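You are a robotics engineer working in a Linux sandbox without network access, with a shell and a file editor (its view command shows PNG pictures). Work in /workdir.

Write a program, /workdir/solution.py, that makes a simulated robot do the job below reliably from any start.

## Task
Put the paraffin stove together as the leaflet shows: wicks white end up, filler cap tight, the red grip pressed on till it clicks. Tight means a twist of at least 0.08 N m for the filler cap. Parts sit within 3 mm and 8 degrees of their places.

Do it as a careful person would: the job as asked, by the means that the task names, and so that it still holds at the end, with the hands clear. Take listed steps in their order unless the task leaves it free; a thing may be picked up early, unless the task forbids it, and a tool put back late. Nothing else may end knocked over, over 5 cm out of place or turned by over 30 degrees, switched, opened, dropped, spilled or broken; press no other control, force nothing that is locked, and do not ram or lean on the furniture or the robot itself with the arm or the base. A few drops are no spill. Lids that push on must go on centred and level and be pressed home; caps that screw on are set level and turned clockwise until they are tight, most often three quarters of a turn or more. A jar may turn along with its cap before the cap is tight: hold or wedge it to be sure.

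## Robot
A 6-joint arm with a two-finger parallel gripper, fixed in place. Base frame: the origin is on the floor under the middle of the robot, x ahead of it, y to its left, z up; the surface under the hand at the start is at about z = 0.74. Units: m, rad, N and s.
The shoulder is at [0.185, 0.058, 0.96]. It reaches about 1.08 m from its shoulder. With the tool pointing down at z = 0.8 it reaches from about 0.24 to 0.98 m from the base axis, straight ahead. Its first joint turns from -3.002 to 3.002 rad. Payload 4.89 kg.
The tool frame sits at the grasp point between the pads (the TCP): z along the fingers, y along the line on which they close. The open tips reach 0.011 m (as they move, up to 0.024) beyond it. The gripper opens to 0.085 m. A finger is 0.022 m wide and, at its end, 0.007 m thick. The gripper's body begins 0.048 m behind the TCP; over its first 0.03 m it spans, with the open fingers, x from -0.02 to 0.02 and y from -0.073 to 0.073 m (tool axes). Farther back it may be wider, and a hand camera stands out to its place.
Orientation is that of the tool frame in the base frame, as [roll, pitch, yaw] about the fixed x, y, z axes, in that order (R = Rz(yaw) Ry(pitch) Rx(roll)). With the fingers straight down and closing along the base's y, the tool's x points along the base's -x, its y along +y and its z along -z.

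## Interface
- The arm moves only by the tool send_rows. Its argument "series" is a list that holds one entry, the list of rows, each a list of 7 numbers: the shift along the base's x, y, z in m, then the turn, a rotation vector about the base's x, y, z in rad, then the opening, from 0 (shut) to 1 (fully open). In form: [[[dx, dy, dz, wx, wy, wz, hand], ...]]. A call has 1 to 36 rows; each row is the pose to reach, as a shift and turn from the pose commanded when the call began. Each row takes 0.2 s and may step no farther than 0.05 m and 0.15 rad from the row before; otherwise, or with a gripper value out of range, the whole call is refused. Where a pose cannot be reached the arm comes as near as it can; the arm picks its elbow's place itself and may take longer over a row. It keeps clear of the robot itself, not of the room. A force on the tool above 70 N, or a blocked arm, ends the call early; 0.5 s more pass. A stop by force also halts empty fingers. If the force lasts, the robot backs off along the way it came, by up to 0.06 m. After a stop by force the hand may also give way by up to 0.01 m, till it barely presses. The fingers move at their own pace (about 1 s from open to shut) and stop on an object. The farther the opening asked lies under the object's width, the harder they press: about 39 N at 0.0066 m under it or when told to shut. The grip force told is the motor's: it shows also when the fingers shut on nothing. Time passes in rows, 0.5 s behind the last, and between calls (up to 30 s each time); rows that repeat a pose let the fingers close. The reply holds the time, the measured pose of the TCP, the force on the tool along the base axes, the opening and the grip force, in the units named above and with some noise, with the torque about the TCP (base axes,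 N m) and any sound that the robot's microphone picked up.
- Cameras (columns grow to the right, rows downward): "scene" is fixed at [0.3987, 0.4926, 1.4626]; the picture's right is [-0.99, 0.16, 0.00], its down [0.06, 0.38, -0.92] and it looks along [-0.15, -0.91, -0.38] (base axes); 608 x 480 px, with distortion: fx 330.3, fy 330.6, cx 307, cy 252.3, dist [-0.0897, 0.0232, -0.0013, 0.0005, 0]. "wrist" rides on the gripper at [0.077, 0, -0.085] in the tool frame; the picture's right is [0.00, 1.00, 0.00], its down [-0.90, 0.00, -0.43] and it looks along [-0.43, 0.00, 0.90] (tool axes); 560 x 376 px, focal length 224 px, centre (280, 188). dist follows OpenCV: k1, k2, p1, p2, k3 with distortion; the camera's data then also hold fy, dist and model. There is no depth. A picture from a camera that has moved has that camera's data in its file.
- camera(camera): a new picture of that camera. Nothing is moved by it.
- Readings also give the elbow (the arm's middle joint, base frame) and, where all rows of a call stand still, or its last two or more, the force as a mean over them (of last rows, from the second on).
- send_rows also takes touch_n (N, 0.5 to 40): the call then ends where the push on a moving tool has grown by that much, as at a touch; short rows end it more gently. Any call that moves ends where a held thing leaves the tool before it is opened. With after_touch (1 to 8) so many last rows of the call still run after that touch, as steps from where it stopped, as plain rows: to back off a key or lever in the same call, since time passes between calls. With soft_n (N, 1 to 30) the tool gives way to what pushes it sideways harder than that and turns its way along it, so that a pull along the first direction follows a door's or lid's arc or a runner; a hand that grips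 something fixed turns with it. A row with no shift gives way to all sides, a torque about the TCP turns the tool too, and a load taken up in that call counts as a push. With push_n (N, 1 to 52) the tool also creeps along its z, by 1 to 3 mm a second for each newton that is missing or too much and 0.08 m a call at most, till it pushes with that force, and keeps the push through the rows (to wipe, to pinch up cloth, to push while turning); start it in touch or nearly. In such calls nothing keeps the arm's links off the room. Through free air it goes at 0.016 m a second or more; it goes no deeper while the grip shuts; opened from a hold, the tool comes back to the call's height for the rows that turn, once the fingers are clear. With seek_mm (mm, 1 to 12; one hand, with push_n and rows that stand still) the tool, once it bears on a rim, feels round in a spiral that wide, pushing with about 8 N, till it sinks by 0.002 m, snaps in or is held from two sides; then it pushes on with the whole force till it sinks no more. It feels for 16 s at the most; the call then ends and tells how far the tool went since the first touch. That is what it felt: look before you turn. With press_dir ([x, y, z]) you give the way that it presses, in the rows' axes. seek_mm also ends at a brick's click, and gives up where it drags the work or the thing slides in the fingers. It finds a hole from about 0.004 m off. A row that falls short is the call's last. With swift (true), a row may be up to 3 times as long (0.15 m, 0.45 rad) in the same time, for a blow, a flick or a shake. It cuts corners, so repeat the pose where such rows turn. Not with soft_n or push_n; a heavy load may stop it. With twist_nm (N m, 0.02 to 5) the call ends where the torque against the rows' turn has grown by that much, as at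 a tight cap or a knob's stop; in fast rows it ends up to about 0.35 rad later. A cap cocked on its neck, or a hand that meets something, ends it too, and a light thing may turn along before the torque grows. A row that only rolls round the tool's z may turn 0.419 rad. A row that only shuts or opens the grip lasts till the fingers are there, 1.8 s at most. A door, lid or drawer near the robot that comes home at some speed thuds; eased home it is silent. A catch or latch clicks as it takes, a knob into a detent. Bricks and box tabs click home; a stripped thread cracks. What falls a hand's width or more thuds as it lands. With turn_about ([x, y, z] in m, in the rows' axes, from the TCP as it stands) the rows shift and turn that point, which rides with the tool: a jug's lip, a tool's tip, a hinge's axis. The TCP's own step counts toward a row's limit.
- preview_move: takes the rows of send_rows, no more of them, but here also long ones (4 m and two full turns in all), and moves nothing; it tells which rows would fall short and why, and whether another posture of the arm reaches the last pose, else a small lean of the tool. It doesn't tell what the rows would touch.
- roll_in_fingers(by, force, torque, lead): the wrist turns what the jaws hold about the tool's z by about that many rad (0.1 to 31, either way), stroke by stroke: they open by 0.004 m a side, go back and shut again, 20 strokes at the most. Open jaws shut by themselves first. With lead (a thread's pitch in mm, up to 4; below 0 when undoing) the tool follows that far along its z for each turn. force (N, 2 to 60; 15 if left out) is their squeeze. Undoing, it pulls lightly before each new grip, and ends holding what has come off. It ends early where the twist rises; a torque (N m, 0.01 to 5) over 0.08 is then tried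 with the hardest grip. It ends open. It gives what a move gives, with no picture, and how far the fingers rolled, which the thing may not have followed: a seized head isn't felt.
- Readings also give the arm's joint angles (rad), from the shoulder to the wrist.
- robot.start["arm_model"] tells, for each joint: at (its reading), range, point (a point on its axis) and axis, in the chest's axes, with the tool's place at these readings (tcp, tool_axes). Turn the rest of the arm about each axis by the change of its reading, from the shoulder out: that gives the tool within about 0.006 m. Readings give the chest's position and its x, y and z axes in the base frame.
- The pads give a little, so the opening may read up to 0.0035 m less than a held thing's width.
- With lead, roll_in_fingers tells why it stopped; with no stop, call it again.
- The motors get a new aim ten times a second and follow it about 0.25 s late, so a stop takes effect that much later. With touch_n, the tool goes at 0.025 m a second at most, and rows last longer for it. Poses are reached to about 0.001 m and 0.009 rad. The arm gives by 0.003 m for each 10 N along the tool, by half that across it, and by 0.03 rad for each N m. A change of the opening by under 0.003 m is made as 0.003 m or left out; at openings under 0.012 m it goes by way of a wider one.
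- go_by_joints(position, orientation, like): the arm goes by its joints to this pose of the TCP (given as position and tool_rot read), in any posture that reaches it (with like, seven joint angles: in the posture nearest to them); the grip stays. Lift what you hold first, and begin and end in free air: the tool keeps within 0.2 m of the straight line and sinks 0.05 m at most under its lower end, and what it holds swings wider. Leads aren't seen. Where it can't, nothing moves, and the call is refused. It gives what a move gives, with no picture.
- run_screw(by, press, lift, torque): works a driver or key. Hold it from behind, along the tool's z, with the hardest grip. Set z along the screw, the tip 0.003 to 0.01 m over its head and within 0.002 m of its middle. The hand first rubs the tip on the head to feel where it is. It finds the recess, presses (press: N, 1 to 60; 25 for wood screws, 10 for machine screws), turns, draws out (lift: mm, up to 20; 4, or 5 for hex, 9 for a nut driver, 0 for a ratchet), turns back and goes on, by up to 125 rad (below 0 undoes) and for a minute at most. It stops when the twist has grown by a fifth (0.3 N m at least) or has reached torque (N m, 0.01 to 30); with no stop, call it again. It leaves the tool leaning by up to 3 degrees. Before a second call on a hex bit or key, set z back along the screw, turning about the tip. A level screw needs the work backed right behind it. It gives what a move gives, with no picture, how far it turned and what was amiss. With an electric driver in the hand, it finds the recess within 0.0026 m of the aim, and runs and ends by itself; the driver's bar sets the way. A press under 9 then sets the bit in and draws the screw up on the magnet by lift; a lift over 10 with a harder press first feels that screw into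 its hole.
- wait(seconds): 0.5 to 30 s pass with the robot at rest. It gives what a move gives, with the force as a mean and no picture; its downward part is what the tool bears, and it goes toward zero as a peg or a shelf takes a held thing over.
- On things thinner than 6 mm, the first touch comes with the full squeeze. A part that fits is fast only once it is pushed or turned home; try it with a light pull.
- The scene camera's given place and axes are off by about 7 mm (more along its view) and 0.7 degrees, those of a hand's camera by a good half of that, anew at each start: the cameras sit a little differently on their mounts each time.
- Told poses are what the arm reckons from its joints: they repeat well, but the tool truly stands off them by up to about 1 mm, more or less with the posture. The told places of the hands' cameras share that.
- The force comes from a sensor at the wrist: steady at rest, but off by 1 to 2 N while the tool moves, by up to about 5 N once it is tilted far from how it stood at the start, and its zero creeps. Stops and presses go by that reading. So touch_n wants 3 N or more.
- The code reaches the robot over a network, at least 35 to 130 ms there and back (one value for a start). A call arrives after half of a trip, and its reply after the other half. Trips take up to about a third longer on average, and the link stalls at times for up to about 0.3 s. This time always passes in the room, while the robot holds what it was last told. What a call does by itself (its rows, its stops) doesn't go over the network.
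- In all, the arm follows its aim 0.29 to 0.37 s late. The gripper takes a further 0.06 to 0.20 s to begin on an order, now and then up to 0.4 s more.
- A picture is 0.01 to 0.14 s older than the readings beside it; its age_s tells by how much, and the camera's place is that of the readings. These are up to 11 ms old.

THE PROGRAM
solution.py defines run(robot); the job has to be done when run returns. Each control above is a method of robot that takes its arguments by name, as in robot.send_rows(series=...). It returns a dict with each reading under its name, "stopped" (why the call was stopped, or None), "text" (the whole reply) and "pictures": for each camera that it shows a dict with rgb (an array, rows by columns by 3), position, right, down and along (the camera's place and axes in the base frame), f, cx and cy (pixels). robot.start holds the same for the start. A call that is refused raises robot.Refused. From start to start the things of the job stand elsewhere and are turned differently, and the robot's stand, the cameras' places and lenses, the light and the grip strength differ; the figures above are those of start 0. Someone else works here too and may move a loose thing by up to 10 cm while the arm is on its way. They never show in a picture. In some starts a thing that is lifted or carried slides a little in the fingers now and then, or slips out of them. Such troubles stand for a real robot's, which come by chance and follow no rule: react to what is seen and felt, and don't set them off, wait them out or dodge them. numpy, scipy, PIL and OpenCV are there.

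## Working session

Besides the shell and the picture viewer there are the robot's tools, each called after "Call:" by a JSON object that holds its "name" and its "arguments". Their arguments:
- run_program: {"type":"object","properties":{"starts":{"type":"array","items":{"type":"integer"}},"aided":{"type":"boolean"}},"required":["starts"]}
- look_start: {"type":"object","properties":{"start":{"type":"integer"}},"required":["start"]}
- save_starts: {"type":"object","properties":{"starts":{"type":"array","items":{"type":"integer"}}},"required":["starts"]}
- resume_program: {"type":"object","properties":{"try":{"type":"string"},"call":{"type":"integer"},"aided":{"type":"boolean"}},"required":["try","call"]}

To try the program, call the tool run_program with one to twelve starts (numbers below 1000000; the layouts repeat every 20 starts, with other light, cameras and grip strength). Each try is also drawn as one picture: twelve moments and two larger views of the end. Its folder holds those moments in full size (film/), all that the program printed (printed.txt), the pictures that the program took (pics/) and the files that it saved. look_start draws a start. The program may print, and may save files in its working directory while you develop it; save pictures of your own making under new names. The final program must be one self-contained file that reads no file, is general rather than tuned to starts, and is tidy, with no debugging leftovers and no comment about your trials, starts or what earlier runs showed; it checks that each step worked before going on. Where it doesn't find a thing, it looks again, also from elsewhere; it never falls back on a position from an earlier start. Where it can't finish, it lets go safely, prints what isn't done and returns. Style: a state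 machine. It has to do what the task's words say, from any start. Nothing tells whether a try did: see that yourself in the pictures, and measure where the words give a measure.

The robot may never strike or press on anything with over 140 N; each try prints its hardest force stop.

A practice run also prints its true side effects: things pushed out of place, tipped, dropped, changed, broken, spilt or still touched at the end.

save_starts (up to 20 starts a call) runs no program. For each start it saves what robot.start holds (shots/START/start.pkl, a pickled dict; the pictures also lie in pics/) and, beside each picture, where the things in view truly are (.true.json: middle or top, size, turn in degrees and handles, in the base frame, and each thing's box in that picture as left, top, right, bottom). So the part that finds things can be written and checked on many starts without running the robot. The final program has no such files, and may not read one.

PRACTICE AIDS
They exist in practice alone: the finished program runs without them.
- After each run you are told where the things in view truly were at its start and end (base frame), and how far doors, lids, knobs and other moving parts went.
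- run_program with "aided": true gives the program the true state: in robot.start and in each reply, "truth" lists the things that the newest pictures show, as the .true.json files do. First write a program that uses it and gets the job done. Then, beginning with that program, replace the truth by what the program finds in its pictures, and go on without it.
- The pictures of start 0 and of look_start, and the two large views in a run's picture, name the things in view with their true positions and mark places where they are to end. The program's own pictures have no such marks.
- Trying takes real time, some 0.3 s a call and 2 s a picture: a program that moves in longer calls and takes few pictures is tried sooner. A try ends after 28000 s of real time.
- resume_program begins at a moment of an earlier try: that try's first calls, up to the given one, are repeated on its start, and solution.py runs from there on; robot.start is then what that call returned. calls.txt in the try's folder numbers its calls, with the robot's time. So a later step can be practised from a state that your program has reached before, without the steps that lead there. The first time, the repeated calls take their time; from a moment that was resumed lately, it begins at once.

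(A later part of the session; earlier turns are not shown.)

```bash
cd /workdir && cat src/g_job.py
```

```text
# ---------------------------------------------------------------- the job

PROBES = np.vstack([np.zeros(3), 0.0016 * radial(np.arange(6) * TAU / 6), 0.003 * radial(np.arange(8) * TAU / 8)])
LOOSE = (HEAT_SHIELD, LARGE, SMALL, POT_RING, FLAME_SPREADER, FILLER_CAP, LEVER_GRIP)


class Job:
    """The state machine: each state is a method that does one step and returns the next state."""

    def __init__(self, robot):
        self.robot = robot
        self.arm = Arm(robot)
        self.bench = Bench()
        self.planner = Planner(self.bench, self.arm.reach)
        self.error = np.zeros(6)  # of the wrist camera's mounting
        self.table = None  # the table's colour
        self.overviews = []  # pictures that show much of the table
        self.part = self.plan = None  # the part in work and the way to take it
        self.hold = None  # its pose in the tool frame, while it is held
        self.spin = self.target = None  # how it is to be turned in its seat, and the pose that it is brought to
        self.clues, self.areas = [], []  # where to look for it, closely and widely
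        self.hunt_views = []
        self.restart, self.setbacks = self.find_stove, 0

    def run(self):
        state = self.find_stove
        while state:
            try:
                state = state()
            except Exception as trouble:
                print(f"{state.__name__}: {trouble}")
                state = self.report if state == self.give_up else self.recover

    # ---- moving and looking

    def headroom(self, tool, obstacles):
        """How far a tool pose has to be raised for the hand, and what it holds, to pass over everything."""
        balls = hand_balls(max(self.arm.gap, self.arm.opening))
        if self.hold:
            balls = np.vstack([balls, np.insert(self.hold(self.part.kind.shape.cloud), 3, 0, 1)])
        points, radii = tool(balls[:, :3]), balls[:, 3:]
        obstacles = obstacles[flat(obstacles[:, :3] - tool.p) < 0.45]
        over = flat(points[:, None] - obstacles[:, :3]) < radii + obstacles[:, 3]
        floor = self.bench.level if self.bench.stove else TABLE + 0.23
        ground = np.where(over, obstacles[:, 2], 0).max(1, initial=floor)
        return max((ground + 0.03 + radii[:, 0] - points[:, 2]).max(), 0)

    def raised(self, tool):
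        return tool.shifted(UP * self.headroom(tool, self.bench.obstacles(self.part if self.hold else None, 0)))

    def travel(self, goal):
        """Go to a pose over all that stands about; a part is carried no higher than it has to be."""
        arm, obstacles = self.arm, self.bench.obstacles(self.part if self.hold else None, 0.1)
        way = [arm.aim, *arm.line(arm.aim, goal, 0.03)]
        heights = np.array([pose.p[2] + self.headroom(pose, obstacles) for pose in way])
        if not self.hold and flat(goal.p - arm.aim.p) > 0.1:
            heights = np.maximum(heights, TABLE + 0.15)
        heights = np.minimum(np.maximum.accumulate(heights), np.maximum.accumulate(heights[::-1])[::-1])
        heights = (heights - 0.02 * abs(np.subtract.outer(*[np.arange(len(way))] * 2))).max(1)
        way = [Pose(at_height(pose.p, z), pose.R) for pose, z in zip(way, heights)]
        arm.go(way[0], *way, way[-1], goal)

    def look(self):
        picture, tool = self.robot.camera(camera="wrist")["pictures"]["wrist"], self.arm.pose
        return View(dict(picture, position=tool(CAMERA)), self.error, tool, self.arm.gap)

    def look_from(self, ahead, left, height=0.33, spin=0.0):
        """A picture from above a place given from the stove's middle, as seen from its lever."""
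        stove, self.arm.opening = self.bench.stove, 0.0
        tool = Pose(stove([-ahead, -left, height]), hand_down(stove.yaw + np.pi + spin))
        self.travel(self.arm.reach.drawn_in(self.raised(tool)))
        return self.look()

    def look_round(self, pose):
        """Close pictures from all sides of the part in work, taken to be at this pose."""
        part, arm, views = self.part, self.arm, []
        middle, distance = pose(part.kind.shape.middle), 0.13 + part.kind.size
        part.pose, arm.opening = pose, 0.0
        for ahead, left, spin in ((-0.4, 0.6, 0), (0.1, 0, 0), (-0.4, -0.6, 0), (-0.1, 0.55, 1.6), (-0.1, -0.6, 1.6)):
            heading = arm.reach.azimuth(middle) + spin
            camera = Pose(middle + yawed(heading) @ [ahead, left, 1] * distance, hand_down(heading))
            self.travel(arm.reach.drawn_in(self.raised(camera @ Pose(-CAMERA))))
            views.append(self.look())
        part.pose = None
        return views

    def search(self, kind, views, centre=None, span=0.7):
        centre = at_height(self.bench.stove.p if centre is None else centre, self.bench.level)
        return search(kind, views, self.table, centre, span, self.bench.things(self.part))

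    def confirm(self, part, pose, views, slack, support):
        """The part's fit near a pose, or None if the pictures don't show it there."""
        others = self.bench.things(part)
        fit = Fit(part.kind.shape, pose, views, slack, others)
        colour = colour_match(part.kind, fit.pose, views, self.table, others, 0.8)
        faint = 0.8 if part.kind is STOVE_POST else 1
        return fit if fit.support > support * faint and colour > 0.3 else None

    def follow_stove(self, views):
        """Take up any shift of the stove, with all that is seated on it."""
        bench, shape = self.bench, self.bench.assembly()
        others = [(part.kind.shape, part.pose) for part in bench.parts
                  if part.pose and not part.seated and part is not self.part]
        if self.hold:
            others.append((self.part.kind.shape, views[0].tool @ self.hold))
        still = Fit(shape, bench.stove, views, [0.0003, 0.0003, 0, 0, 0, 0.001], others, spans=(2, 1.5))
        starts = [bench.stove]
        if still.support < 0.6:
            starts += [pose for view in views for pose in likely_spots(TANK, view, self.table, bench.stove.p, 0.15)]
        fit = max((Fit(shape, start, views, [0.006, 0.006, 0, 0, 0, 0.05], others, spans=(8, 6, 4, 3, 2, 1.5))
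                   for start in starts), key=lambda fit: fit.support)
        if fit.count > 250 and fit.support > max(still.support + 0.08, 0.6):
            bench.move_stove(turned_right(shape, fit.pose, views, others).pose)

    def review(self, views):
        """Count every seated part that these pictures should show, and don't, as lost."""
        for part in self.bench.parts:
            if part.seated and part.pose:
                leans = [np.zeros(3), *0.045 * radial(np.arange(8 * (part.kind is STOVE_POST)) * TAU / 8)]
                fits = (Fit(part.kind.shape, part.pose @ Pose(R=turn(lean)), views, SEATED, self.bench.things(part))
                        for lean in leans)
                if all(fit.count > 60 and fit.support < 0.35 for fit in fits):
                    print(f"the {part.kind.name} doesn't show in its place")
                    part.seated, part.pose = False, None

    # ---- getting one's bearings

    def find_stove(self):
        arm, scene = self.arm, View(self.robot.camera(camera="scene")["pictures"]["scene"])
        sweep = [arm.reach.root + 0.6 * radial(arm.reach.azimuth(arm.aim.p) + a) for a in (0, 0.7, -0.7, 1.4, -1.4)]
        arm.opening = 0.0
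        for spot in green_spots(scene, TABLE + 0.045) + sweep:
            azimuth = arm.reach.azimuth(spot)
            above = at_height(spot - 0.06 * radial(azimuth), TABLE + 0.33)
            self.travel(arm.reach.drawn_in(Pose(above, hand_down(azimuth))))
            view = self.look()
            self.table = view.table_colour()
            fit = search(TANK, [view], self.table, at_height(arm.aim.p, TABLE), 0.45, height_slack=0.01)
            if fit:
                self.bench.stove = Pose(at_height(fit.pose.p, TABLE), turned_right(STOVE, fit.pose, [view]).pose.R)
                self.overviews = [view]
                return self.calibrate
        raise Trouble("the stove is nowhere to be seen")

    def calibrate(self):
        """Learn how the camera sits on the hand, from the stove as seen from several sides and as felt."""
        arm, bench = self.arm, self.bench
        rolls = [self.look_from(0, 0, 0.19, spin) for spin in (-1.9, 1.9, 0)]
        arm.go(Pose(bench.stove([0, 0, BOSS + 0.042]), arm.aim.R))
        if not arm.feel(-UP * 0.035, 3, 0.002):
            raise Trouble("the stove's boss wasn't felt")
        bench.stove.p[2] = arm.pose.p[2] - tip_reach(0) - BOSS
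        arm.shift(UP * 0.13, 0.03)
        self.overviews[1:] = [self.look_from(-0.08, 0.33), self.look_from(-0.08, -0.35)]
        views = self.overviews + rolls
        fit, error = fit_camera(STOVE, bench.stove, views)
        if fit.support < 0.6:
            raise Trouble("the pictures of the stove don't agree")
        bench.stove, self.error, self.restart = turned_right(STOVE, fit.pose, views).pose, error, self.calibrate
        if abs(wrap(bench.stove.yaw - fit.pose.yaw)) > 0.1:
            raise Trouble("the stove is turned otherwise than it seemed")
        bench.stove, bench.leaflet = fit.pose, find_leaflet(fit.pose, views, self.table)
        return self.survey

    def survey(self):
        for kind in (WICK_STAND, POST_STAND):
            fit = self.search(kind, self.overviews)
            if fit:
                self.bench.set_rack(kind, fit.pose)
        for kind in LOOSE:
            fit = self.search(kind, self.overviews)
            next(part for part in self.bench.parts if part.kind is kind).pose = fit and fit.pose
        self.restart = self.choose
        return self.choose

    def choose(self):
        self.part = next((part for part in self.bench.parts if not part.seated), None)
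        if self.part is None:
            return self.finish
        self.part.turns += 1
        if self.part.turns > 9:
            return self.give_up
        return self.approach if self.part.pose else self.find_part

    # ---- finding a part

    def find_part(self):
        """Look from several places for a part, or its rack, standing on the table."""
        part = self.part
        if part.stand not in self.bench.racks and not part.fastened:
            for ahead, left in ((-0.17, -0.15), (-0.17, 0.2), (-0.1, -0.45), (0.1, -0.35), (0.1, 0.3), (0.1, 0)):
                fit = self.search(part.stand or part.kind, [self.look_from(ahead, left)])
                if fit and part.stand:
                    self.bench.set_rack(part.stand, fit.pose)
                elif fit:
                    part.pose = fit.pose
                if fit:
                    return self.choose
        return self.lose(self.bench.stove.p, self.bench.seat(part))

    def lose(self, place, *clues):
        """Begin to look for the part in work: closely at the clues, then widely, beginning round `place`."""
        self.part.pose = self.hold = None
        self.clues, self.hunt_views = list(clues), []
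        self.areas = [self.bench.stove.inv()(place), *np.array([[0, -0.35, 0], [0, 0.35, 0], [0, 0, 0]])]
        return self.inspect

    def hunt(self):
        """Look over the next stretch of the table for the part, however it may lie."""
        part, bench = self.part, self.bench
        if not self.areas:
            print(f"the {part.kind.name} is nowhere to be seen")
            return self.give_up
        x, y, _ = self.areas.pop(0)
        top = max(pose(shape.cloud)[:, 2].max() for shape, pose in bench.things() if shape is not LEAFLET)
        height = max(0.25, top - bench.level + min(part.kind.shape.height, 0.08) + 0.06)
        self.arm.go(Pose(at_height(self.arm.aim.p, max(self.arm.aim.p[2], bench.level + height)), self.arm.aim.R))
        views = [self.look_from(min(ahead - x, 0.1), left - y, height, spin) for ahead, left, spin in
                 ((-0.03, 0, 0), (0, 0.16, 0), (0, -0.16, 0), (0.13, 0, 1.6), (-0.15, 0, -1.6))]
        self.hunt_views, self.overviews = views, self.overviews[:3] + views
        self.follow_stove(views)
        centre = bench.stove([x, y, 0])
        fits = search_fallen(part.kind, views, self.table, centre, 0.35, bench.things(), bench.nests(part))
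        self.clues = [fit.pose for fit in fits[:3] if fit.merit > 0.3 * fits[0].merit]
        return self.inspect

    def inspect(self):
        """Look closely at the next clue, and go on with the part if it is there."""
        if not self.clues:
            return self.hunt
        part, bench, kind, clue = self.part, self.bench, self.part.kind, self.clues.pop(0)
        views = self.look_round(clue)
        self.follow_stove(views)
        fit = bench.in_seat(part, clue) and self.confirm(part, bench.seat(part), views, SEATED, 0.7)
        if not fit:
            centre = at_height(clue(kind.shape.middle), bench.level)
            fits = search_fallen(kind, views, self.table, centre, kind.size + 0.07, bench.things(), bench.nests(part),
                                 [clue], 0.55)
            if not fits or fits[0].support < 0.6 or fits[0].merit < 10:
                return self.inspect
            fit = fits[0]
        ends = [fit.pose, fit.pose @ kind.shape.flip] if kind is FILLER_CAP else [fit.pose]
        part.pose = settled(kind, max(ends, key=lambda pose: bore_shown(pose, views, bench.things())), bench.level)
        bench.claim(part, part.pose)
        if bench.in_seat(part, part.pose):
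            if kind is LEVER_GRIP and not part.fastened:
                return self.press
            part.seated = part.fastened or kind is not FILLER_CAP
        self.review(self.hunt_views + views)
        return self.choose

    # ---- taking a part

    def approach(self):
        self.plan = self.planner.picking(self.part, self.part.pose)
        blocker = self.planner.blocker(self.part, self.plan)
        if blocker:
            self.part, self.plan = blocker, self.planner.picking(blocker, blocker.pose)
        part, arm, plan, kind = self.part, self.arm, self.plan, self.part.kind
        if not plan:
            raise Trouble(f"there is no way to get at the {kind.name}")
        plan.direct &= not blocker
        arm.opening = plan.family.open
        self.travel(plan.approach(kind)[0])
        if plan.family.usual:
            view = self.look()
            slack = [0.001, 0.001, 0, 0, 0, 0] if part.stand else [0.003, 0.003, 0, 0, 0, 0.03 * bool(kind.period)]
            fit = self.confirm(part, plan.pose, [view], slack, 0.4)
            if not fit:
                print(f"the {kind.name} is not where it was")
                fit = None if part.stand else self.search(kind, [view], plan.pose.p, 0.15)
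                if not fit:
                    return self.lose(plan.pose.p, plan.pose)
                part.pose = fit.pose
                return self.choose
            plan.pose = fit.pose
        part.pose = plan.pose
        return self.take

    def take(self):
        part, arm, plan, kind = self.part, self.arm, self.plan, self.part.kind
        _, near, pick = plan.approach(kind)
        part.failed_picks.append(pick)
        if arm.feel(near.p - arm.pose.p, 6, 0.005):
            raise Trouble(f"the hand met something on the way to the {kind.name}")
        arm.bring(np.zeros(3), near.p, 0.001)
        if arm.feel(pick.p - arm.pose.p, 5):
            if np.linalg.norm(pick.p - arm.pose.p) > 0.0035:
                raise Trouble(f"the fingers met something on the way to the {kind.name}")
            arm.shift(UP * 0.0004)
        arm.set_gap(0)
        if abs(arm.gap - plan.family.width) > 0.003 or arm.gap < 0.001:
            raise Trouble(f"the fingers shut to {arm.gap:.4f} m, which is not the {kind.name}")
        part.failed_picks.pop()
        off = arm.pose.inv() @ pick
        self.hold = Pose(off.p * [1, 0, 1], pitched(np.arcsin(off.R[0, 2]))) @ plan.grasp.inv()
        return self.lift

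    def check_hold(self):
        if self.dropped():
            raise Trouble(f"the {self.part.kind.name} has left the fingers")

    def dropped(self):
        return self.arm.lost or self.arm.opening > 0 or self.arm.gap < max(self.plan.family.width - 0.008, 0.001)

    def lift(self):
        part = self.part
        if self.arm.shift(UP * (0.2 if self.plan.family.by_eye else 0.04 if part.stand else 0.015), 0.008):
            self.check_hold()
            raise Trouble(f"the {part.kind.name} didn't come up freely")
        return self.carry if self.plan.direct else self.set_aside

    def carry(self):
        self.target = self.planner.seat_for(self.part, self.plan)
        self.bench.claim(self.part, self.target)
        self.spin = self.bench.seat(self.part).inv() @ self.target
        self.travel(self.raised(self.target @ self.hold.inv()))
        return self.aim

    def set_aside(self):
        """Put the part down on the table, as nearly upright as this hold allows, to take it anew."""
        part, arm = self.part, self.arm
        place = self.planner.place_for(part, self.plan, self.overviews, self.table)
        self.travel((place @ self.hold.inv()).shifted(UP * 0.03))
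        arm.feel(-UP * 0.036, 4)
        self.check_hold()
        place = arm.pose @ self.hold
        arm.set_gap(self.plan.family.open)
        part.pose, self.hold = place, None
        self.back_off()
        return self.lose(place.p, place)

    def back_off(self):
        """Draw the open fingers away from the part, the way that they came."""
        if not self.plan.family.usual:
            self.arm.shift(-0.04 * self.arm.aim.axis)
        self.arm.shift(UP * 0.04)

    # ---- seating it

    def sight(self):
        """See how the part lies in the fingers and where its seat is, and set the one over the other."""
        part, arm, bench, kind = self.part, self.arm, self.bench, self.part.kind
        view, tool = self.look(), arm.pose
        self.check_hold()
        fit = fit_held(kind, tool @ self.hold, view, bench.things(part), 0 if self.plan.family.usual else 0.001)
        if fit.support > 0.4:
            self.hold = tool.inv() @ fit.pose
        self.target = self.stove_in(view) @ part.seat @ self.spin
        held = tool @ self.hold
        spin = np.cross(held.axis, UP) + UP * wrap(self.target.yaw - held.yaw) * bool(kind.period)
        if np.linalg.norm(spin) > (0.008 if kind is STOVE_POST and not self.plan.family.usual else 0.02):
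            axes = turn(spin) @ arm.aim.R
            arm.go(Pose(at_height(self.target.p, held.p[2]) - axes @ self.hold.p, axes))
        arm.bring(self.hold.p, self.target.p)

    def stove_in(self, view):
        """The stove's pose as a picture from beside the held part shows it."""
        for again in (False, True):
            if again:
                self.follow_stove([view])
            others = self.bench.things(self.part)[1:] + [(self.part.kind.shape, view.tool @ self.hold)]
            fit = Fit(STOVE, self.bench.stove, [view], [0.0007, 0.0007, 0, 0, 0, 0.002], others, spans=(3, 2, 1.5))
            if fit.support > 0.45:
                return fit.pose
        return self.bench.stove

    def above_seat(self):
        return self.arm.pose(self.hold.p)[2] - self.target.p[2]

    def aim(self):
        kind = self.part.kind
        self.sight()
        drop = self.above_seat() - kind.entry - 0.007
        if drop > 0.025:
            if self.arm.feel(-UP * drop, 5):
                self.check_hold()
                self.arm.shift(UP * 0.008)
            self.sight()
        return self.insert

    def insert(self):
        """Lower the part into its seat; where it lands on the rim, look again and feel round."""
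        arm, kind = self.arm, self.part.kind
        arm.sounds.clear()
        for probe in PROBES:
            if probe.any():
                arm.bring(self.hold.p, self.target.p + probe, 0.0004)
            arm.feel(-UP * (self.above_seat() + 0.006), kind.push, 0.003)
            self.check_hold()
            if self.above_seat() < max(0.003, 0.5 * kind.entry):
                return self.tighten if kind is FILLER_CAP else self.release
            slid = min(max(self.above_seat() - kind.entry - 0.001, 0), 0.02)
            self.hold = self.hold.shifted(-slid * UP @ arm.pose.R)
            arm.shift(UP * max(kind.entry + 0.003 - self.above_seat(), 0.003))
            if not probe.any():
                self.sight()
        raise Trouble(f"the {kind.name} doesn't go into its seat")

    def roll(self, **options):
        """Roll the cap in the fingers; how far it went."""
        arm = self.arm
        arm.note(self.robot.roll_in_fingers(force=30, **options))
        arm.aim, arm.opening = arm.pose, arm.gap
        return abs(float(arm.reading["text"].split("fingers rolled:")[1].split()[0]))

    def tighten(self):
        arm, rolled = self.arm, 0.0
        for _ in range(4):
            rolled += self.roll(by=8, torque=0.15, lead=2)
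            if "rose to the torque" in arm.reading["text"]:
                self.part.fastened = rolled > 3
                break
        if self.part.fastened:
            return self.release
        self.roll(by=-min(rolled + 2, 16), lead=-2)
        arm.set_gap(0)
        raise Trouble("the filler cap doesn't run down and get tight")

    def release(self):
        part, arm = self.part, self.arm
        if arm.opening == 0:
            arm.set_gap(self.plan.family.width + EASE)
        self.hold, part.pose = None, self.target
        top = self.target.p[2] + part.kind.shape.height
        arm.shift(UP * (top + 0.02 - arm.pose(hand_balls(arm.gap)[:, :3])[:, 2].min()), 0.008)
        return self.press if part.kind is LEVER_GRIP else self.check

    def press(self):
        """Press the grip with the shut fingertips until it has clicked."""
        arm, part = self.arm, self.part

        def clicked():
            return any(word in sound for sound in arm.sounds for word in ("snap", "click"))

        if not clicked():
            top = part.pose([0, 0, part.kind.shape.height + tip_reach(0)])
            arm.opening = 0.0
            self.travel(Pose(top + UP * 0.03, hand_down(arm.reach.azimuth(top))))
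            arm.set_gap(0)
            for force in (25, 40):
                if not clicked():
                    arm.feel(-UP * (arm.pose.p[2] - top[2] + 0.02), force, 0.002)
            if not clicked():
                arm.send([arm.aim] * 15, push_n=52)
                arm.aim = arm.pose
            arm.shift(UP * 0.03)
        part.fastened = clicked()
        if not part.fastened:
            raise Trouble("the red grip didn't click")
        return self.check

    def check(self):
        part = self.part
        fit = self.confirm(part, part.pose, [self.look()], SEATED, 0.55)
        if not fit or not self.bench.in_seat(part, fit.pose):
            return self.lose(part.pose.p, part.pose)
        part.seated = True
        return self.choose

    # ---- setbacks and the end

    def recover(self):
        """After a step that failed: get the hand clear, and go back to a state that can go on from here."""
        arm, part = self.arm, self.part
        self.setbacks += 1
        if self.setbacks > 20:
            return self.give_up
        if not part:
            arm.shift(UP * max(TABLE + 0.3 - arm.aim.p[2], 0), 0.03)
            return self.restart
        if self.hold and not self.dropped():
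            arm.shift(UP * 0.03)
            return self.set_aside
        if self.hold:
            self.hold = None
            arm.shift(UP * 0.03, 0.015)
            return self.lose((part.pose.p + arm.pose.p) / 2)
        if not part.pose:
            arm.shift(UP * 0.03)
            return self.inspect
        if self.plan and arm.opening == 0 and arm.gap > 0.001:
            arm.set_gap(max(self.plan.family.open, arm.gap + EASE))
        if self.plan:
            self.back_off()
        return self.lose(part.pose.p, part.pose)

    def finish(self):
        views = [self.look_from(-0.1, left, 0.29) for left in (0.1, -0.1)]
        self.follow_stove(views)
        self.review(views)
        return self.report if all(part.seated for part in self.bench.parts) else self.choose

    def give_up(self):
        """Set down what is held and take the hand clear."""
        arm = self.arm
        if self.hold and not self.dropped():
            arm.feel(-UP * max(arm.pose.p[2] - self.bench.level, 0), 4)
            arm.set_gap(self.plan.family.open)
            self.hold = None
            self.back_off()
        arm.go(Pose(at_height(arm.aim.p, max(arm.aim.p[2], TABLE + 0.3)), arm.aim.R))
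        return self.report

    def report(self):
        left = [part.kind.name for part in self.bench.parts if not part.seated]
        print("Not in place: " + ", ".join(left) if left else "The stove is put together.")
        return None


def run(robot):
    Job(robot).run()
```

```bash
cd /workdir && cat src/d_shapes.py; cat t49.py t50.py t32.py; cat y3.py
```

```text
# ---------------------------------------------------------------- shapes

PLAIN = (0, 0, 0)
FROM_BRASS = (-0.6, -0.15, 0.75)
FROM_RED = (-0.6, 0.55, 0.55)
FROM_WHITE = (0.7, 0, -0.7)
FROM_GLINT = (-0.75, -0.6, -0.25)
FROM_STEEL = (-1.7, 1.35, 1.1)
TO_GREEN = (-0.8, 0.5, -0.3)
FROM_DARK = (0.58, 0.58, 0.58)
TO_DARK = (-0.58, -0.58, -0.58)
TO_BRASS = (0.85, 0.4, -0.3)


def hoop(radius, *heights, count=6):
    return np.vstack([radius * radial((np.arange(count) + k / 2) * TAU / count) + UP * z
                      for k, z in enumerate(heights)])


def drum(radius, foot, top, bore=-1.0, at=(0, 0)):
    """An upright cylinder or tube."""
    return [at[0], at[1], radius, bore, foot, top]


def edge_rows(points, tangents, change, facing):
    """Edge points as rows: place, tangent, the way that has to face the eye, change of colour outward."""
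    return np.hstack([points, tangents, facing * np.cross(tangents, UP), np.tile(change, (len(points), 1))])


def circle(radius, z, at=(0, 0), change=PLAIN, facing=0):
    count = int(np.clip(TAU * radius / 0.004, 20, 72))
    angles = np.arange(count) * TAU / count
    return edge_rows(at_height(at, z) + radius * radial(angles), radial(angles + np.pi / 2), change, facing)


def border(corners, change=PLAIN, facing=0, step=0.004):
    """Edge points along a run of straight lines, which goes anticlockwise round its inside."""
    rows = []
    for a, b in zip(np.array(corners[:-1], float), np.array(corners[1:], float)):
        count = int(np.ceil(np.linalg.norm(b - a) / step))
        along = (np.arange(count)[:, None] + 0.5) / count
        rows.append(edge_rows(a + (b - a) * along, np.tile(unit(b - a), (count, 1)), change, facing))
    return np.vstack(rows)


def disc(radius, foot, top, at=(0, 0), change=PLAIN):
    """The silhouette of a flat disc; with foot and top exchanged, that of a hole."""
    return np.vstack([circle(radius, foot, at, change, 1), circle(radius, top, at, change, -1)])


def block(x0, x1, y, foot, top, change=PLAIN):
    """The silhouette of a low block."""
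    corners = [(x1, y), (x0, y), (x0, -y), (x1, -y), (x1, y)]
    return np.vstack([border([(*c, z) for c in corners], change, facing) for z, facing in ((foot, 1), (top, -1))])


def spun(edges, angle):
    """Edge points turned about the upright axis."""
    return np.hstack([edges[:, k:k + 3] @ yawed(angle).T for k in (0, 3, 6)] + [edges[:, 9:]])


class Shape:
    """A thing in its own frame, whose origin is the middle of its foot.

    `walls` are drums whose sides show as edges; `bulk` are further drums that only take up room.
    """

    def __init__(self, edges, walls=(), bulk=(), flank=PLAIN):
        self.edges, self.flank = np.vstack(edges), flank
        self.walls = np.array(walls, float).reshape(-1, 6)
        self.drums = np.vstack([self.walls, np.array(bulk, float).reshape(-1, 6)])
        self.height = self.drums[:, 5].max()
        self.radius = (np.hypot(self.drums[:, 0], self.drums[:, 1]) + self.drums[:, 2]).max()
        self.middle = UP * self.height / 2
        radius, bore, foot, top = self.drums[:, 2:].T
        volumes = (radius ** 2 - np.maximum(bore, 0) ** 2) * (top - foot)
        self.flip = Pose(UP * np.average(foot + top, weights=volumes), turn([np.pi, 0, 0]))
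        self.cloud = np.vstack([hoop(radius, z, count=int(4 + radius / 0.004)) + [x, y, 0]
                                for x, y, radius, _, foot, top in self.drums
                                for z in np.linspace(foot, top, 2 + int((top - foot) / max(radius, 0.012) * 1.5))])

    def outline(self, eye):
        """The edge points in sight from `eye`, with the silhouettes of the walls."""
        if eye[2] > self.height:
            rows = [self.edges[((eye - self.edges[:, :3]) * self.edges[:, 6:9]).sum(1) >= 0]]
        else:
            rows = [self.edges * (np.arange(12) < 6)]
        for x, y, radius, _, foot, top in self.walls:
            toward = eye - [x, y, 0]
            if flat(toward) > 1.3 * radius:
                for side in (-1, 1):
                    rim = [x, y, 0] + radius * radial(bearing(toward) + side * np.arccos(radius / flat(toward)))
                    rows.append(border([at_height(rim, z) for z in (foot, top)[::side]], self.flank,
                                       step=max(0.003, (top - foot) / 9.5)))
        rows = np.vstack(rows)
        return rows[~self.hides(eye, rows[:, :3])]

    def hides(self, eye, points, margin=-0.0004):
        radius, bore, foot, top = self.drums[:, 2:].T
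        ray, start = (eye - points)[:, None], points[:, None, :2] - self.drums[:, :2]
        rise = np.where(abs(ray[..., 2]) < 1e-6, 1e-6, ray[..., 2])
        first, last = np.sort([np.clip((z - points[:, 2:]) / rise, 0, 1) for z in (foot - margin, top + margin)], 0)
        closest = np.clip(-(ray[..., :2] * start).sum(2) / ((ray[..., :2] ** 2).sum(2) + 1e-12), first, last)
        near, *ends = (np.linalg.norm(start + t[..., None] * ray[..., :2], axis=2) for t in (closest, first, last))
        return ((last > first) & (near < radius + margin) & (np.maximum(*ends) > bore - margin)).any(1)

    def distance(self, points):
        """How far each point is from the bulk."""
        radius, bore, foot, top = self.drums[:, 2:].T
        out, z = np.linalg.norm(points[:, None, :2] - self.drums[:, :2], axis=2), points[:, 2:]
        across, along = np.maximum(out - radius, bore - out), np.maximum(foot - z, z - top)
        outside = np.hypot(np.maximum(across, 0), np.maximum(along, 0))
        return (outside + np.minimum(np.maximum(across, along), 0)).min(1)


def sleeve(radius, height, wall):
    return Shape([circle(radius, height), circle(radius - wall, height), circle(radius, 0), circle(radius - wall, 0)],
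                 [drum(radius, 0, height, radius - wall)])


THIRDS = np.arange(3) * TAU / 3
TUBES = 0.045 * radial((np.arange(8) + 0.5) * TAU / 8)
SOCKETS = 0.103 * radial(THIRDS + np.pi)
NECK = 0.137 * radial(TAU / 3)
PIN = np.array([0.135, 0, 0])
PLATE, BOSS, SOCKET_TOP, NECK_TOP, PIN_TOP, LEVER_TOP = 0.09, 0.096, 0.076, 0.0675, 0.081, 0.0675

STOVE = Shape(
    [circle(0.0862, PLATE, change=TO_GREEN), circle(0.0275, BOSS), circle(0.0095, 0.067, NECK, TO_BRASS),
     circle(0.0557, BOSS, change=TO_DARK), circle(0.0531, BOSS, change=FROM_DARK),
     circle(0.0766, BOSS, change=TO_DARK), circle(0.0741, BOSS, change=FROM_DARK),
     *[circle(0.0085, PLATE, at, FROM_BRASS) for at in TUBES],
     *[circle(0.006, SOCKET_TOP, at, FROM_DARK) for at in SOCKETS],
     *[circle(0.01, SOCKET_TOP, at) for at in SOCKETS],
     border([(0.095, -0.0067, LEVER_TOP), (0.142, -0.0067, LEVER_TOP), (0.142, 0.0067, LEVER_TOP),
             (0.095, 0.0067, LEVER_TOP)], TO_DARK)],
    bulk=[drum(0.1175, 0, 0.055), drum(0.0862, 0.055, PLATE), drum(0.0275, PLATE, BOSS),
          drum(0.0557, PLATE, BOSS, 0.0531), drum(0.0766, PLATE, BOSS, 0.0741),
          drum(0.016, 0, 0.055, at=NECK), drum(0.012, 0.055, 0.065, at=NECK),
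          drum(0.003, LEVER_TOP, PIN_TOP, at=PIN),
          *[drum(0.007, LEVER_TOP - 0.003, LEVER_TOP, at=PIN * share) for share in (0.7, 0.85, 1)],
          *[drum(0.01, 0.045, SOCKET_TOP, at=at) for at in SOCKETS]])
CAP_BORE = circle(0.013, 0)
CAP = Shape([circle(0.0163, 0, change=FROM_BRASS, facing=1), circle(0.0166, 0.0159, change=FROM_BRASS, facing=-1),
             circle(0.0166, 0.0159, change=FROM_GLINT, facing=1), CAP_BORE],
            [drum(0.0163, 0, 0.014)], [drum(0.015, 0, 0.016)])
GRIP = Shape([circle(0.0106, 0, change=FROM_RED, facing=1), circle(0.0109, 0.0205, change=FROM_RED, facing=-1),
              circle(0.0109, 0.0205, facing=1), circle(0.008, 0.024, facing=1), circle(0.0033, 0)],
             [drum(0.0106, 0, 0.0205)], [drum(0.008, 0.0205, 0.024)])
WICK = Shape([circle(0.0047, 0.0587, facing=-1), circle(0.0053, 0.044, change=FROM_WHITE, facing=1),
              circle(0.005, 0.001, facing=1)], [drum(0.0053, 0.002, 0.058)])
SMALL_SLEEVE = sleeve(0.033, 0.075, 0.003)
LARGE_SLEEVE = sleeve(0.0608, 0.08, 0.0028)
SHIELD = sleeve(0.0818, 0.0975, 0.002)
SPREADER = Shape([disc(0.0367, 0.006, 0.009), circle(0.0072, 0.025, facing=-1)], [drum(0.0075, 0.009, 0.025)],
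                 [drum(0.0367, 0.006, 0.009), drum(0.028, 0, 0.006)])
POST = Shape([circle(0.009, 0.14), circle(0.009, 0.1352), circle(0.0035, 0.14, facing=1),
              circle(0.0016, 0.152, facing=-1), circle(0.0049, 0.0005, facing=1)],
             [drum(0.006, 0.005, 0.133), drum(0.009, 0.1352, 0.14), drum(0.0035, 0.14, 0.147)],
             [drum(0.0016, 0.147, 0.152), drum(0.0045, 0, 0.005)], FROM_STEEL)
EYES = 0.103 * radial(THIRDS + np.pi)
RING = Shape(
    [disc(0.0941, 0, 0.0035), disc(0.0765, 0.0035, 0.0005), *[disc(0.0107, 0.001, 0.007, at) for at in EYES],
     *[disc(0.0048, 0.006, 0.002, at) for at in EYES],
     *[spun(block(0.041, 0.075, 0.001, 0.004, 0.021), angle) for angle in THIRDS]],
    bulk=[drum(0.094, 0, 0.0035, 0.0765), *[drum(0.0107, 0, 0.007, 0.0048, at) for at in EYES],
          *[drum(0.001, 0.004, 0.021, at=r * radial(a)) for a in THIRDS for r in np.arange(0.042, 0.094, 0.005)]])


def rack(length, width, height, holes):
    """A wooden block; the drums that stand for it leave the holes' room free."""
    return Shape([block(-length / 2, length / 2, width / 2, 0, height, FROM_BRASS),
                  *[circle(0.0062, height, at, FROM_DARK, 1) for at in holes]],
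                 bulk=[drum(0.02, 0, height, at=(x, y)) for x in np.linspace(-1, 1, 6) * (length / 2 - 0.02)
                       for y in np.linspace(-1, 1, 2) * (width / 2 - 0.02)])


LEAFLET = Shape([border([(0, -0.22, 0), (0, 0.22, 0)])],
                bulk=[drum(r, 0, 0.32, at=(-r, y)) for r, count in ((0.03, 12), (0.1, 4))
                      for y in np.linspace(r - 0.23, 0.23 - r, count)])
WICK_HOLES = np.array([(x, y, 0) for y in (-0.017, 0.017) for x in (-0.045, -0.015, 0.015, 0.045)])
POST_HOLES = np.array([(x, 0, 0) for x in (-0.036, 0, 0.036)])
WICK_RACK = rack(0.124, 0.067, 0.022, WICK_HOLES)
POST_RACK = rack(0.109, 0.04, 0.03, POST_HOLES)


# ---------------------------------------------------------------- kinds of things

class Coat:
    """Points within a thing, and the bounds of the colour that they show (see View.tints)."""

    def __init__(self, points, red, blue, bright):
        self.points, self.bounds = points, np.array([red, blue, bright])

    def likeness(self, tints, shade=0.0):
        beyond = np.maximum(np.maximum(self.bounds[:, 0] - [0, 0, shade] - tints, tints - self.bounds[:, 1]), 0)
        return np.exp(-0.5 * ((beyond / [0.03, 0.04, 0.2]) ** 2).sum(-1))


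class Kind:
    """How a kind of thing looks and how it is handled.

    `period` is the turn that maps it onto itself, 0 if it is round. As a rule the pads take it across
    `width`, `out` from its axis, with their tips at the height `tips`; `holds` are all the pairs of height
    and width at which they can. It goes `entry` deep into its seat and is set down with the force `push`.
    """

    def __init__(self, name, shape, *coats, period=0.0, width=0.0, out=0.0, tips=0.0, holds=(), entry=0.0,
                 push=8.0):
        self.name, self.shape, self.coats, self.coat, self.period = name, shape, coats, coats[0], period
        self.width, self.out, self.tips, self.entry, self.push = width, out, tips, entry, push
        self.holds = [hold if isinstance(hold, tuple) else (hold, width) for hold in holds]
        self.tube = len(shape.walls) == 1 and shape.walls[0, 3] > 0
        self.rod = shape.height > 4 * shape.radius
        self.size = max(shape.height / 2, shape.radius)
        self.play = 0.012 if self.rod and width < 0.015 else 0.016


WOOD = (0.2, 0.45), (-0.6, -0.25), (-0.7, 0.4)
GREY = (0.055, 0.2), (-0.17, -0.02), (-1.5, -0.1)
PAPER = Coat(None, (0.1, 0.25), (-0.25, -0.09), (-0.25, 0.7))
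TANK = Kind("stove", STOVE, Coat(hoop(0.113, 0.035, 0.035), (-0.9, -0.15), (-0.7, -0.15), (-1.6, 0.2)), period=TAU)
WICK_STAND = Kind("wick rack", WICK_RACK, Coat(hoop(0.026, 0.018, 0.012), *WOOD), period=np.pi)
POST_STAND = Kind("post rack", POST_RACK, Coat(hoop(0.016, 0.025, 0.012), *WOOD), period=np.pi)
FILLER_CAP = Kind("filler cap", CAP, Coat(hoop(0.009, 0.012), (0.1, 0.6), (-1.8, -0.42), (-1.5, 0.6)),
                  width=0.0335, tips=0.004, holds=[0.005, 0.008, 0.011], entry=0.011, push=6)
LEVER_GRIP = Kind("red grip", GRIP, Coat(hoop(0.005, 0.014), (0.55, 2.0), (-0.4, 0.1), (-2.2, 0.2)),
                  width=0.0218, tips=0.006, holds=[0.007, 0.012, 0.016], entry=0.014, push=14)
STOVE_WICK = Kind("wick", WICK, Coat(hoop(0.002, 0.053), (0.07, 0.22), (-0.25, -0.05), (-0.45, 0.7)),
                  Coat(hoop(0.002, 0.01, 0.023, 0.036, count=2), (0.17, 0.5), (-1.4, -0.4), (-1.4, 0.3)),
                  width=0.0105, tips=0.044, holds=[0.052, 0.046, 0.034, 0.022, 0.01, (0.03, 0.059)], entry=0.035,
                  push=12)
SMALL = Kind("small sleeve", SMALL_SLEEVE, Coat(hoop(0.03, 0.03, 0.06), *GREY),
             width=0.066, tips=0.048, holds=[0.06], entry=0.006)
FLAME_SPREADER = Kind("flame spreader", SPREADER, Coat(hoop(0.026, 0.008, 0.008), *GREY),
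                      width=0.015, tips=0.0115, holds=[0.02, (0.0075, 0.0734)], entry=0.006, push=6)
LARGE = Kind("large sleeve", LARGE_SLEEVE, Coat(hoop(0.058, 0.03, 0.06), *GREY),
             width=0.003, out=0.0594, tips=0.058, holds=[0.07], entry=0.006)
HEAT_SHIELD = Kind("heat shield", SHIELD, Coat(hoop(0.079, 0.03, 0.07), (-0.7, -0.12), (0.2, 0.7), (-1.8, 0.2)),
                   width=0.003, out=0.0808, tips=0.075, holds=[0.087], entry=0.006)
STOVE_POST = Kind("post", POST,
                  Coat(hoop(0.002, 0.045, 0.07, 0.095, 0.12, count=3), (0.08, 0.14), (-0.09, 0.0), (-0.45, 0.45)),
                  width=0.0175, tips=0.117, holds=[(z, 0.012) for z in (0.11, 0.09, 0.07, 0.05, 0.025)],
                  entry=0.021, push=10)
POT_RING = Kind("pot ring", RING, Coat(hoop(0.085, 0.002, 0.002), (0.04, 0.3), (-0.2, 0.02), (-2.5, -0.8)),
                period=TAU / 3, width=0.002, out=0.054, tips=0.004, holds=[0.013, (0.0035, 0.0214)],
                entry=0.012)
exec(open('/workdir/eps.py').read().split("if __name__")[0])
def show(p): return p and 'cost %.1f %s %s w%.1f slant %.0f lean %.0f tcp %s'%(p.cost,'usual' if p.family.usual else 'rescue','direct' if p.direct else 'aside',p.family.width*1000,180-np.degrees((p.pose@p.grasp).tilt),180-np.degrees(p.grasp.tilt),(p.grasp.p*1000).round(1))
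for run,n0 in (('015_start86',15),('015_start87',129),('015_start91',33),('015_start91',290)):
    L=run_log(run);e=L[n0];b=bench_of(e);part=b.parts[e['part']];K=part.kind;clue=part.pose;part.pose=None
    V=[run_view(run,n,L)[0] for n in range(n0,n0+5)];t=time.time()
    F=search_fallen(K,V,e['table'],at_height(clue(K.shape.middle),b.level),K.size+.07,b.things(),b.nests(part),[clue],.55)
    print(run,K.name,[('t%.0f s%.2f m%.0f'%(np.degrees(f.pose.tilt),f.support,f.merit)) for f in F[:2]],'%.0fs'%(time.time()-t))
    part.pose=F[0].pose;P=Planner(b,Reach(pickle.load(open('shots/%d/start.pkl'%(int(run[-2:])%20),'rb'))))
    for k in range(4):
        t=time.time();p=P.picking(part,part.pose);print('  ',show(p),'%.1fs'%(time.time()-t))
        if not p: break
        if not p.direct:
            q=P.place_for(part,p,V,e['table']);print('      place',q.p,'tilt %.0f slant %.0f'%(np.degrees(q.tilt),180-np.degrees((q@p.grasp).tilt)))
        part.failed_picks.append(p.pose@p.grasp)
exec(open('/workdir/eps.py').read().split("if __name__")[0])
run='015_start91';L=run_log(run);e=L[38];b=bench_of(e);part=b.parts[3];K=part.kind
P=Planner(b,Reach(pickle.load(open('shots/11/start.pkl','rb'))));S=b.stove.inv()
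print('wick',S(part.pose.p),S(part.pose(UP*.058)),'standing',S(b.parts[2].pose.p))
V=[run_view(run,n,L)[0] for n in range(38,43)];rows=[]
for k in range(2):
    p=P.picking(part,part.pose);t=p.pose@p.grasp;part.failed_picks.append(t);print('pick',t.p*1000,'near',p.approach(K)[1].p*1000)
    B=hand_balls(p.family.open)
    for sh,po in b.things(part):
        g=gaps(t(B[:,:3]),-9,[(sh,po)])-B[:,3]
        if g.min()<.01: print('  ',[n for n,x in globals().items() if x is sh][:1],(g.min()*1000).round(1),B[g.argmin()]*1000,S(t(B[g.argmin(),:3]))*1000)
    c=B[B[:,3]==0][:,:3];c=t(c[c[:,2]>c[:,2].max()-1e-4]);ims=[]
    for v in V:
        im=cv2.resize(v.picture['rgb'][...,::-1].copy(),None,fx=4,fy=4,interpolation=cv2.INTER_CUBIC)
        for q in v.project(c): cv2.circle(im,tuple(np.round((q+.5)*4).astype(int).tolist()),3,(255,0,255),-1)
        m=(v.project(c).mean(0)+.5)*4;ims.append(cv2.getRectSubPix(im,(320,320),tuple(map(float,m))))
    rows.append(np.hstack(ims))
cv2.imwrite('v/a.png',np.vstack(rows))
import os
os.environ['OMP_NUM_THREADS']=os.environ['OPENBLAS_NUM_THREADS']='1'
exec(open('/workdir/drops.py').read())
C=cases();F=pickle.load(open('found.pkl','rb'));LF=pickle.load(open('leaf.pkl','rb'));TR=pickle.load(open('true2.pkl','rb'))
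sel=[k for k,c in enumerate(C) if c[1] in eval(sys.argv[1]) and F.get(k)]
sel.sort(key=lambda k:(min(C[k][1],2) if C[k][1]<10 else 14 if 14<=C[k][1]<17 else C[k][1]))
for k in sel:
    run,i,ns=C[k];log=run_log(run);e=log[ns[0]];b=bench_of(e);part=b.parts[i];b.leaflet=Pose(*LF[run][1:])
    st=pickle.load(open(f'shots/{int(run[9:])%20}/start.pkl','rb'));P=Planner(b,Reach(st))
    part.pose=Pose(*F[k][0][5:7])
    if part.pose.tilt<.06 and part.kind.rod: continue
    t=time.time();p=P.picking(part,part.pose);s=f'{k} {part.kind.name[:6]} t{np.degrees(part.pose.tilt):.0f} z{1000*(part.pose(part.kind.shape.middle)[2]-b.level):.0f} '
    if p:
        pick=p.pose@p.grasp;s+=f"c{p.cost:.1f} {'U' if p.family.usual else 'R'} sl{180-np.degrees(pick.tilt):.0f} "
        if p.direct: s+='seat sl%.0f'%(180-np.degrees((P.seat_for(part,p)@p.grasp).tilt))
        else:
            V=[run_view(run,n,log)[0] for n in ns]
            try: q=P.place_for(part,p,V,e['table']);s+='aside t%.0f sl%.0f at %s'%(np.degrees(q.tilt),180-np.degrees((q@p.grasp).tilt),(b.stove.inv()(q.p)[:2]*100).round())
            except Trouble as x: s+='NOPLACE'
    else: s+='NONE'
    print(s,'%.1fs'%(time.time()-t),end=' | ',flush=True)

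import random as _rn
_choose0=Job.choose
def _choose(self):
    if not hasattr(self,'_rng'):
        self._rng=r=_rn.Random(int(abs(self.arm.reading['time_s'])*1000+self.bench.stove.p[0]*1e6))
        self._drop=set(r.sample(range(2,10),2))|{r.choice([0,1,1]),r.choice([14,15,16])}|set(r.sample([10,11,12,13,17],2))
        self._when=None;_say('DROPS',sorted(self._drop))
        arm=self.arm;send0=arm.send
        def send(poses,**k):
            if self._when is None or not self.hold or self._st not in('lift','carry'): return send0(poses,**k)
            n=int((self._when-arm.reading['time_s'])/0.2)
            if n>=len(poses):
                if self._st=='lift': return send0(poses,**k)
                n=len(poses)-1
            n=max(n,0)
            if n>20: send0(poses[:n-10]);poses=poses[n-10:];n=10
            poses=poses[:n+4];w=self.plan.family.width+.012;self._when=None
            rows=[[*map(float,q.p-arm.aim.p),*map(float,Rotation.from_matrix(q.R@arm.aim.R.T).as_rotvec()),0 if j<n else min(w/FULL_GAP,1)] for j,q in enumerate(poses)]
            arm.note(self.robot.send_rows(series=[rows]));arm.aim=arm.pose
            send0([arm.aim.shifted(UP*.02)]);arm.lost=True;arm.reading['stopped']='INDUCED DROP';return True
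        arm.send=send
    return _choose0(self)
_choose.__name__='choose';Job.choose=_choose
_lift0=Job.lift
def _lift(self):
    i=self.bench.parts.index(self.part)
    if i in self._drop: self._drop.discard(i);self._when=self.arm.reading['time_s']+self._rng.uniform(1.0,5.5)
    return _lift0(self)
_lift.__name__='lift';Job.lift=_lift
_gu0=Job.give_up
def _gu(self):
    _gu0(self)
    if not self.part: return self.report
    self.part.seated=True;self.part.pose=None;self.setbacks=0;_say('SKIPPED')
    return self.choose
_gu.__name__='give_up';Job.give_up=_gu
```

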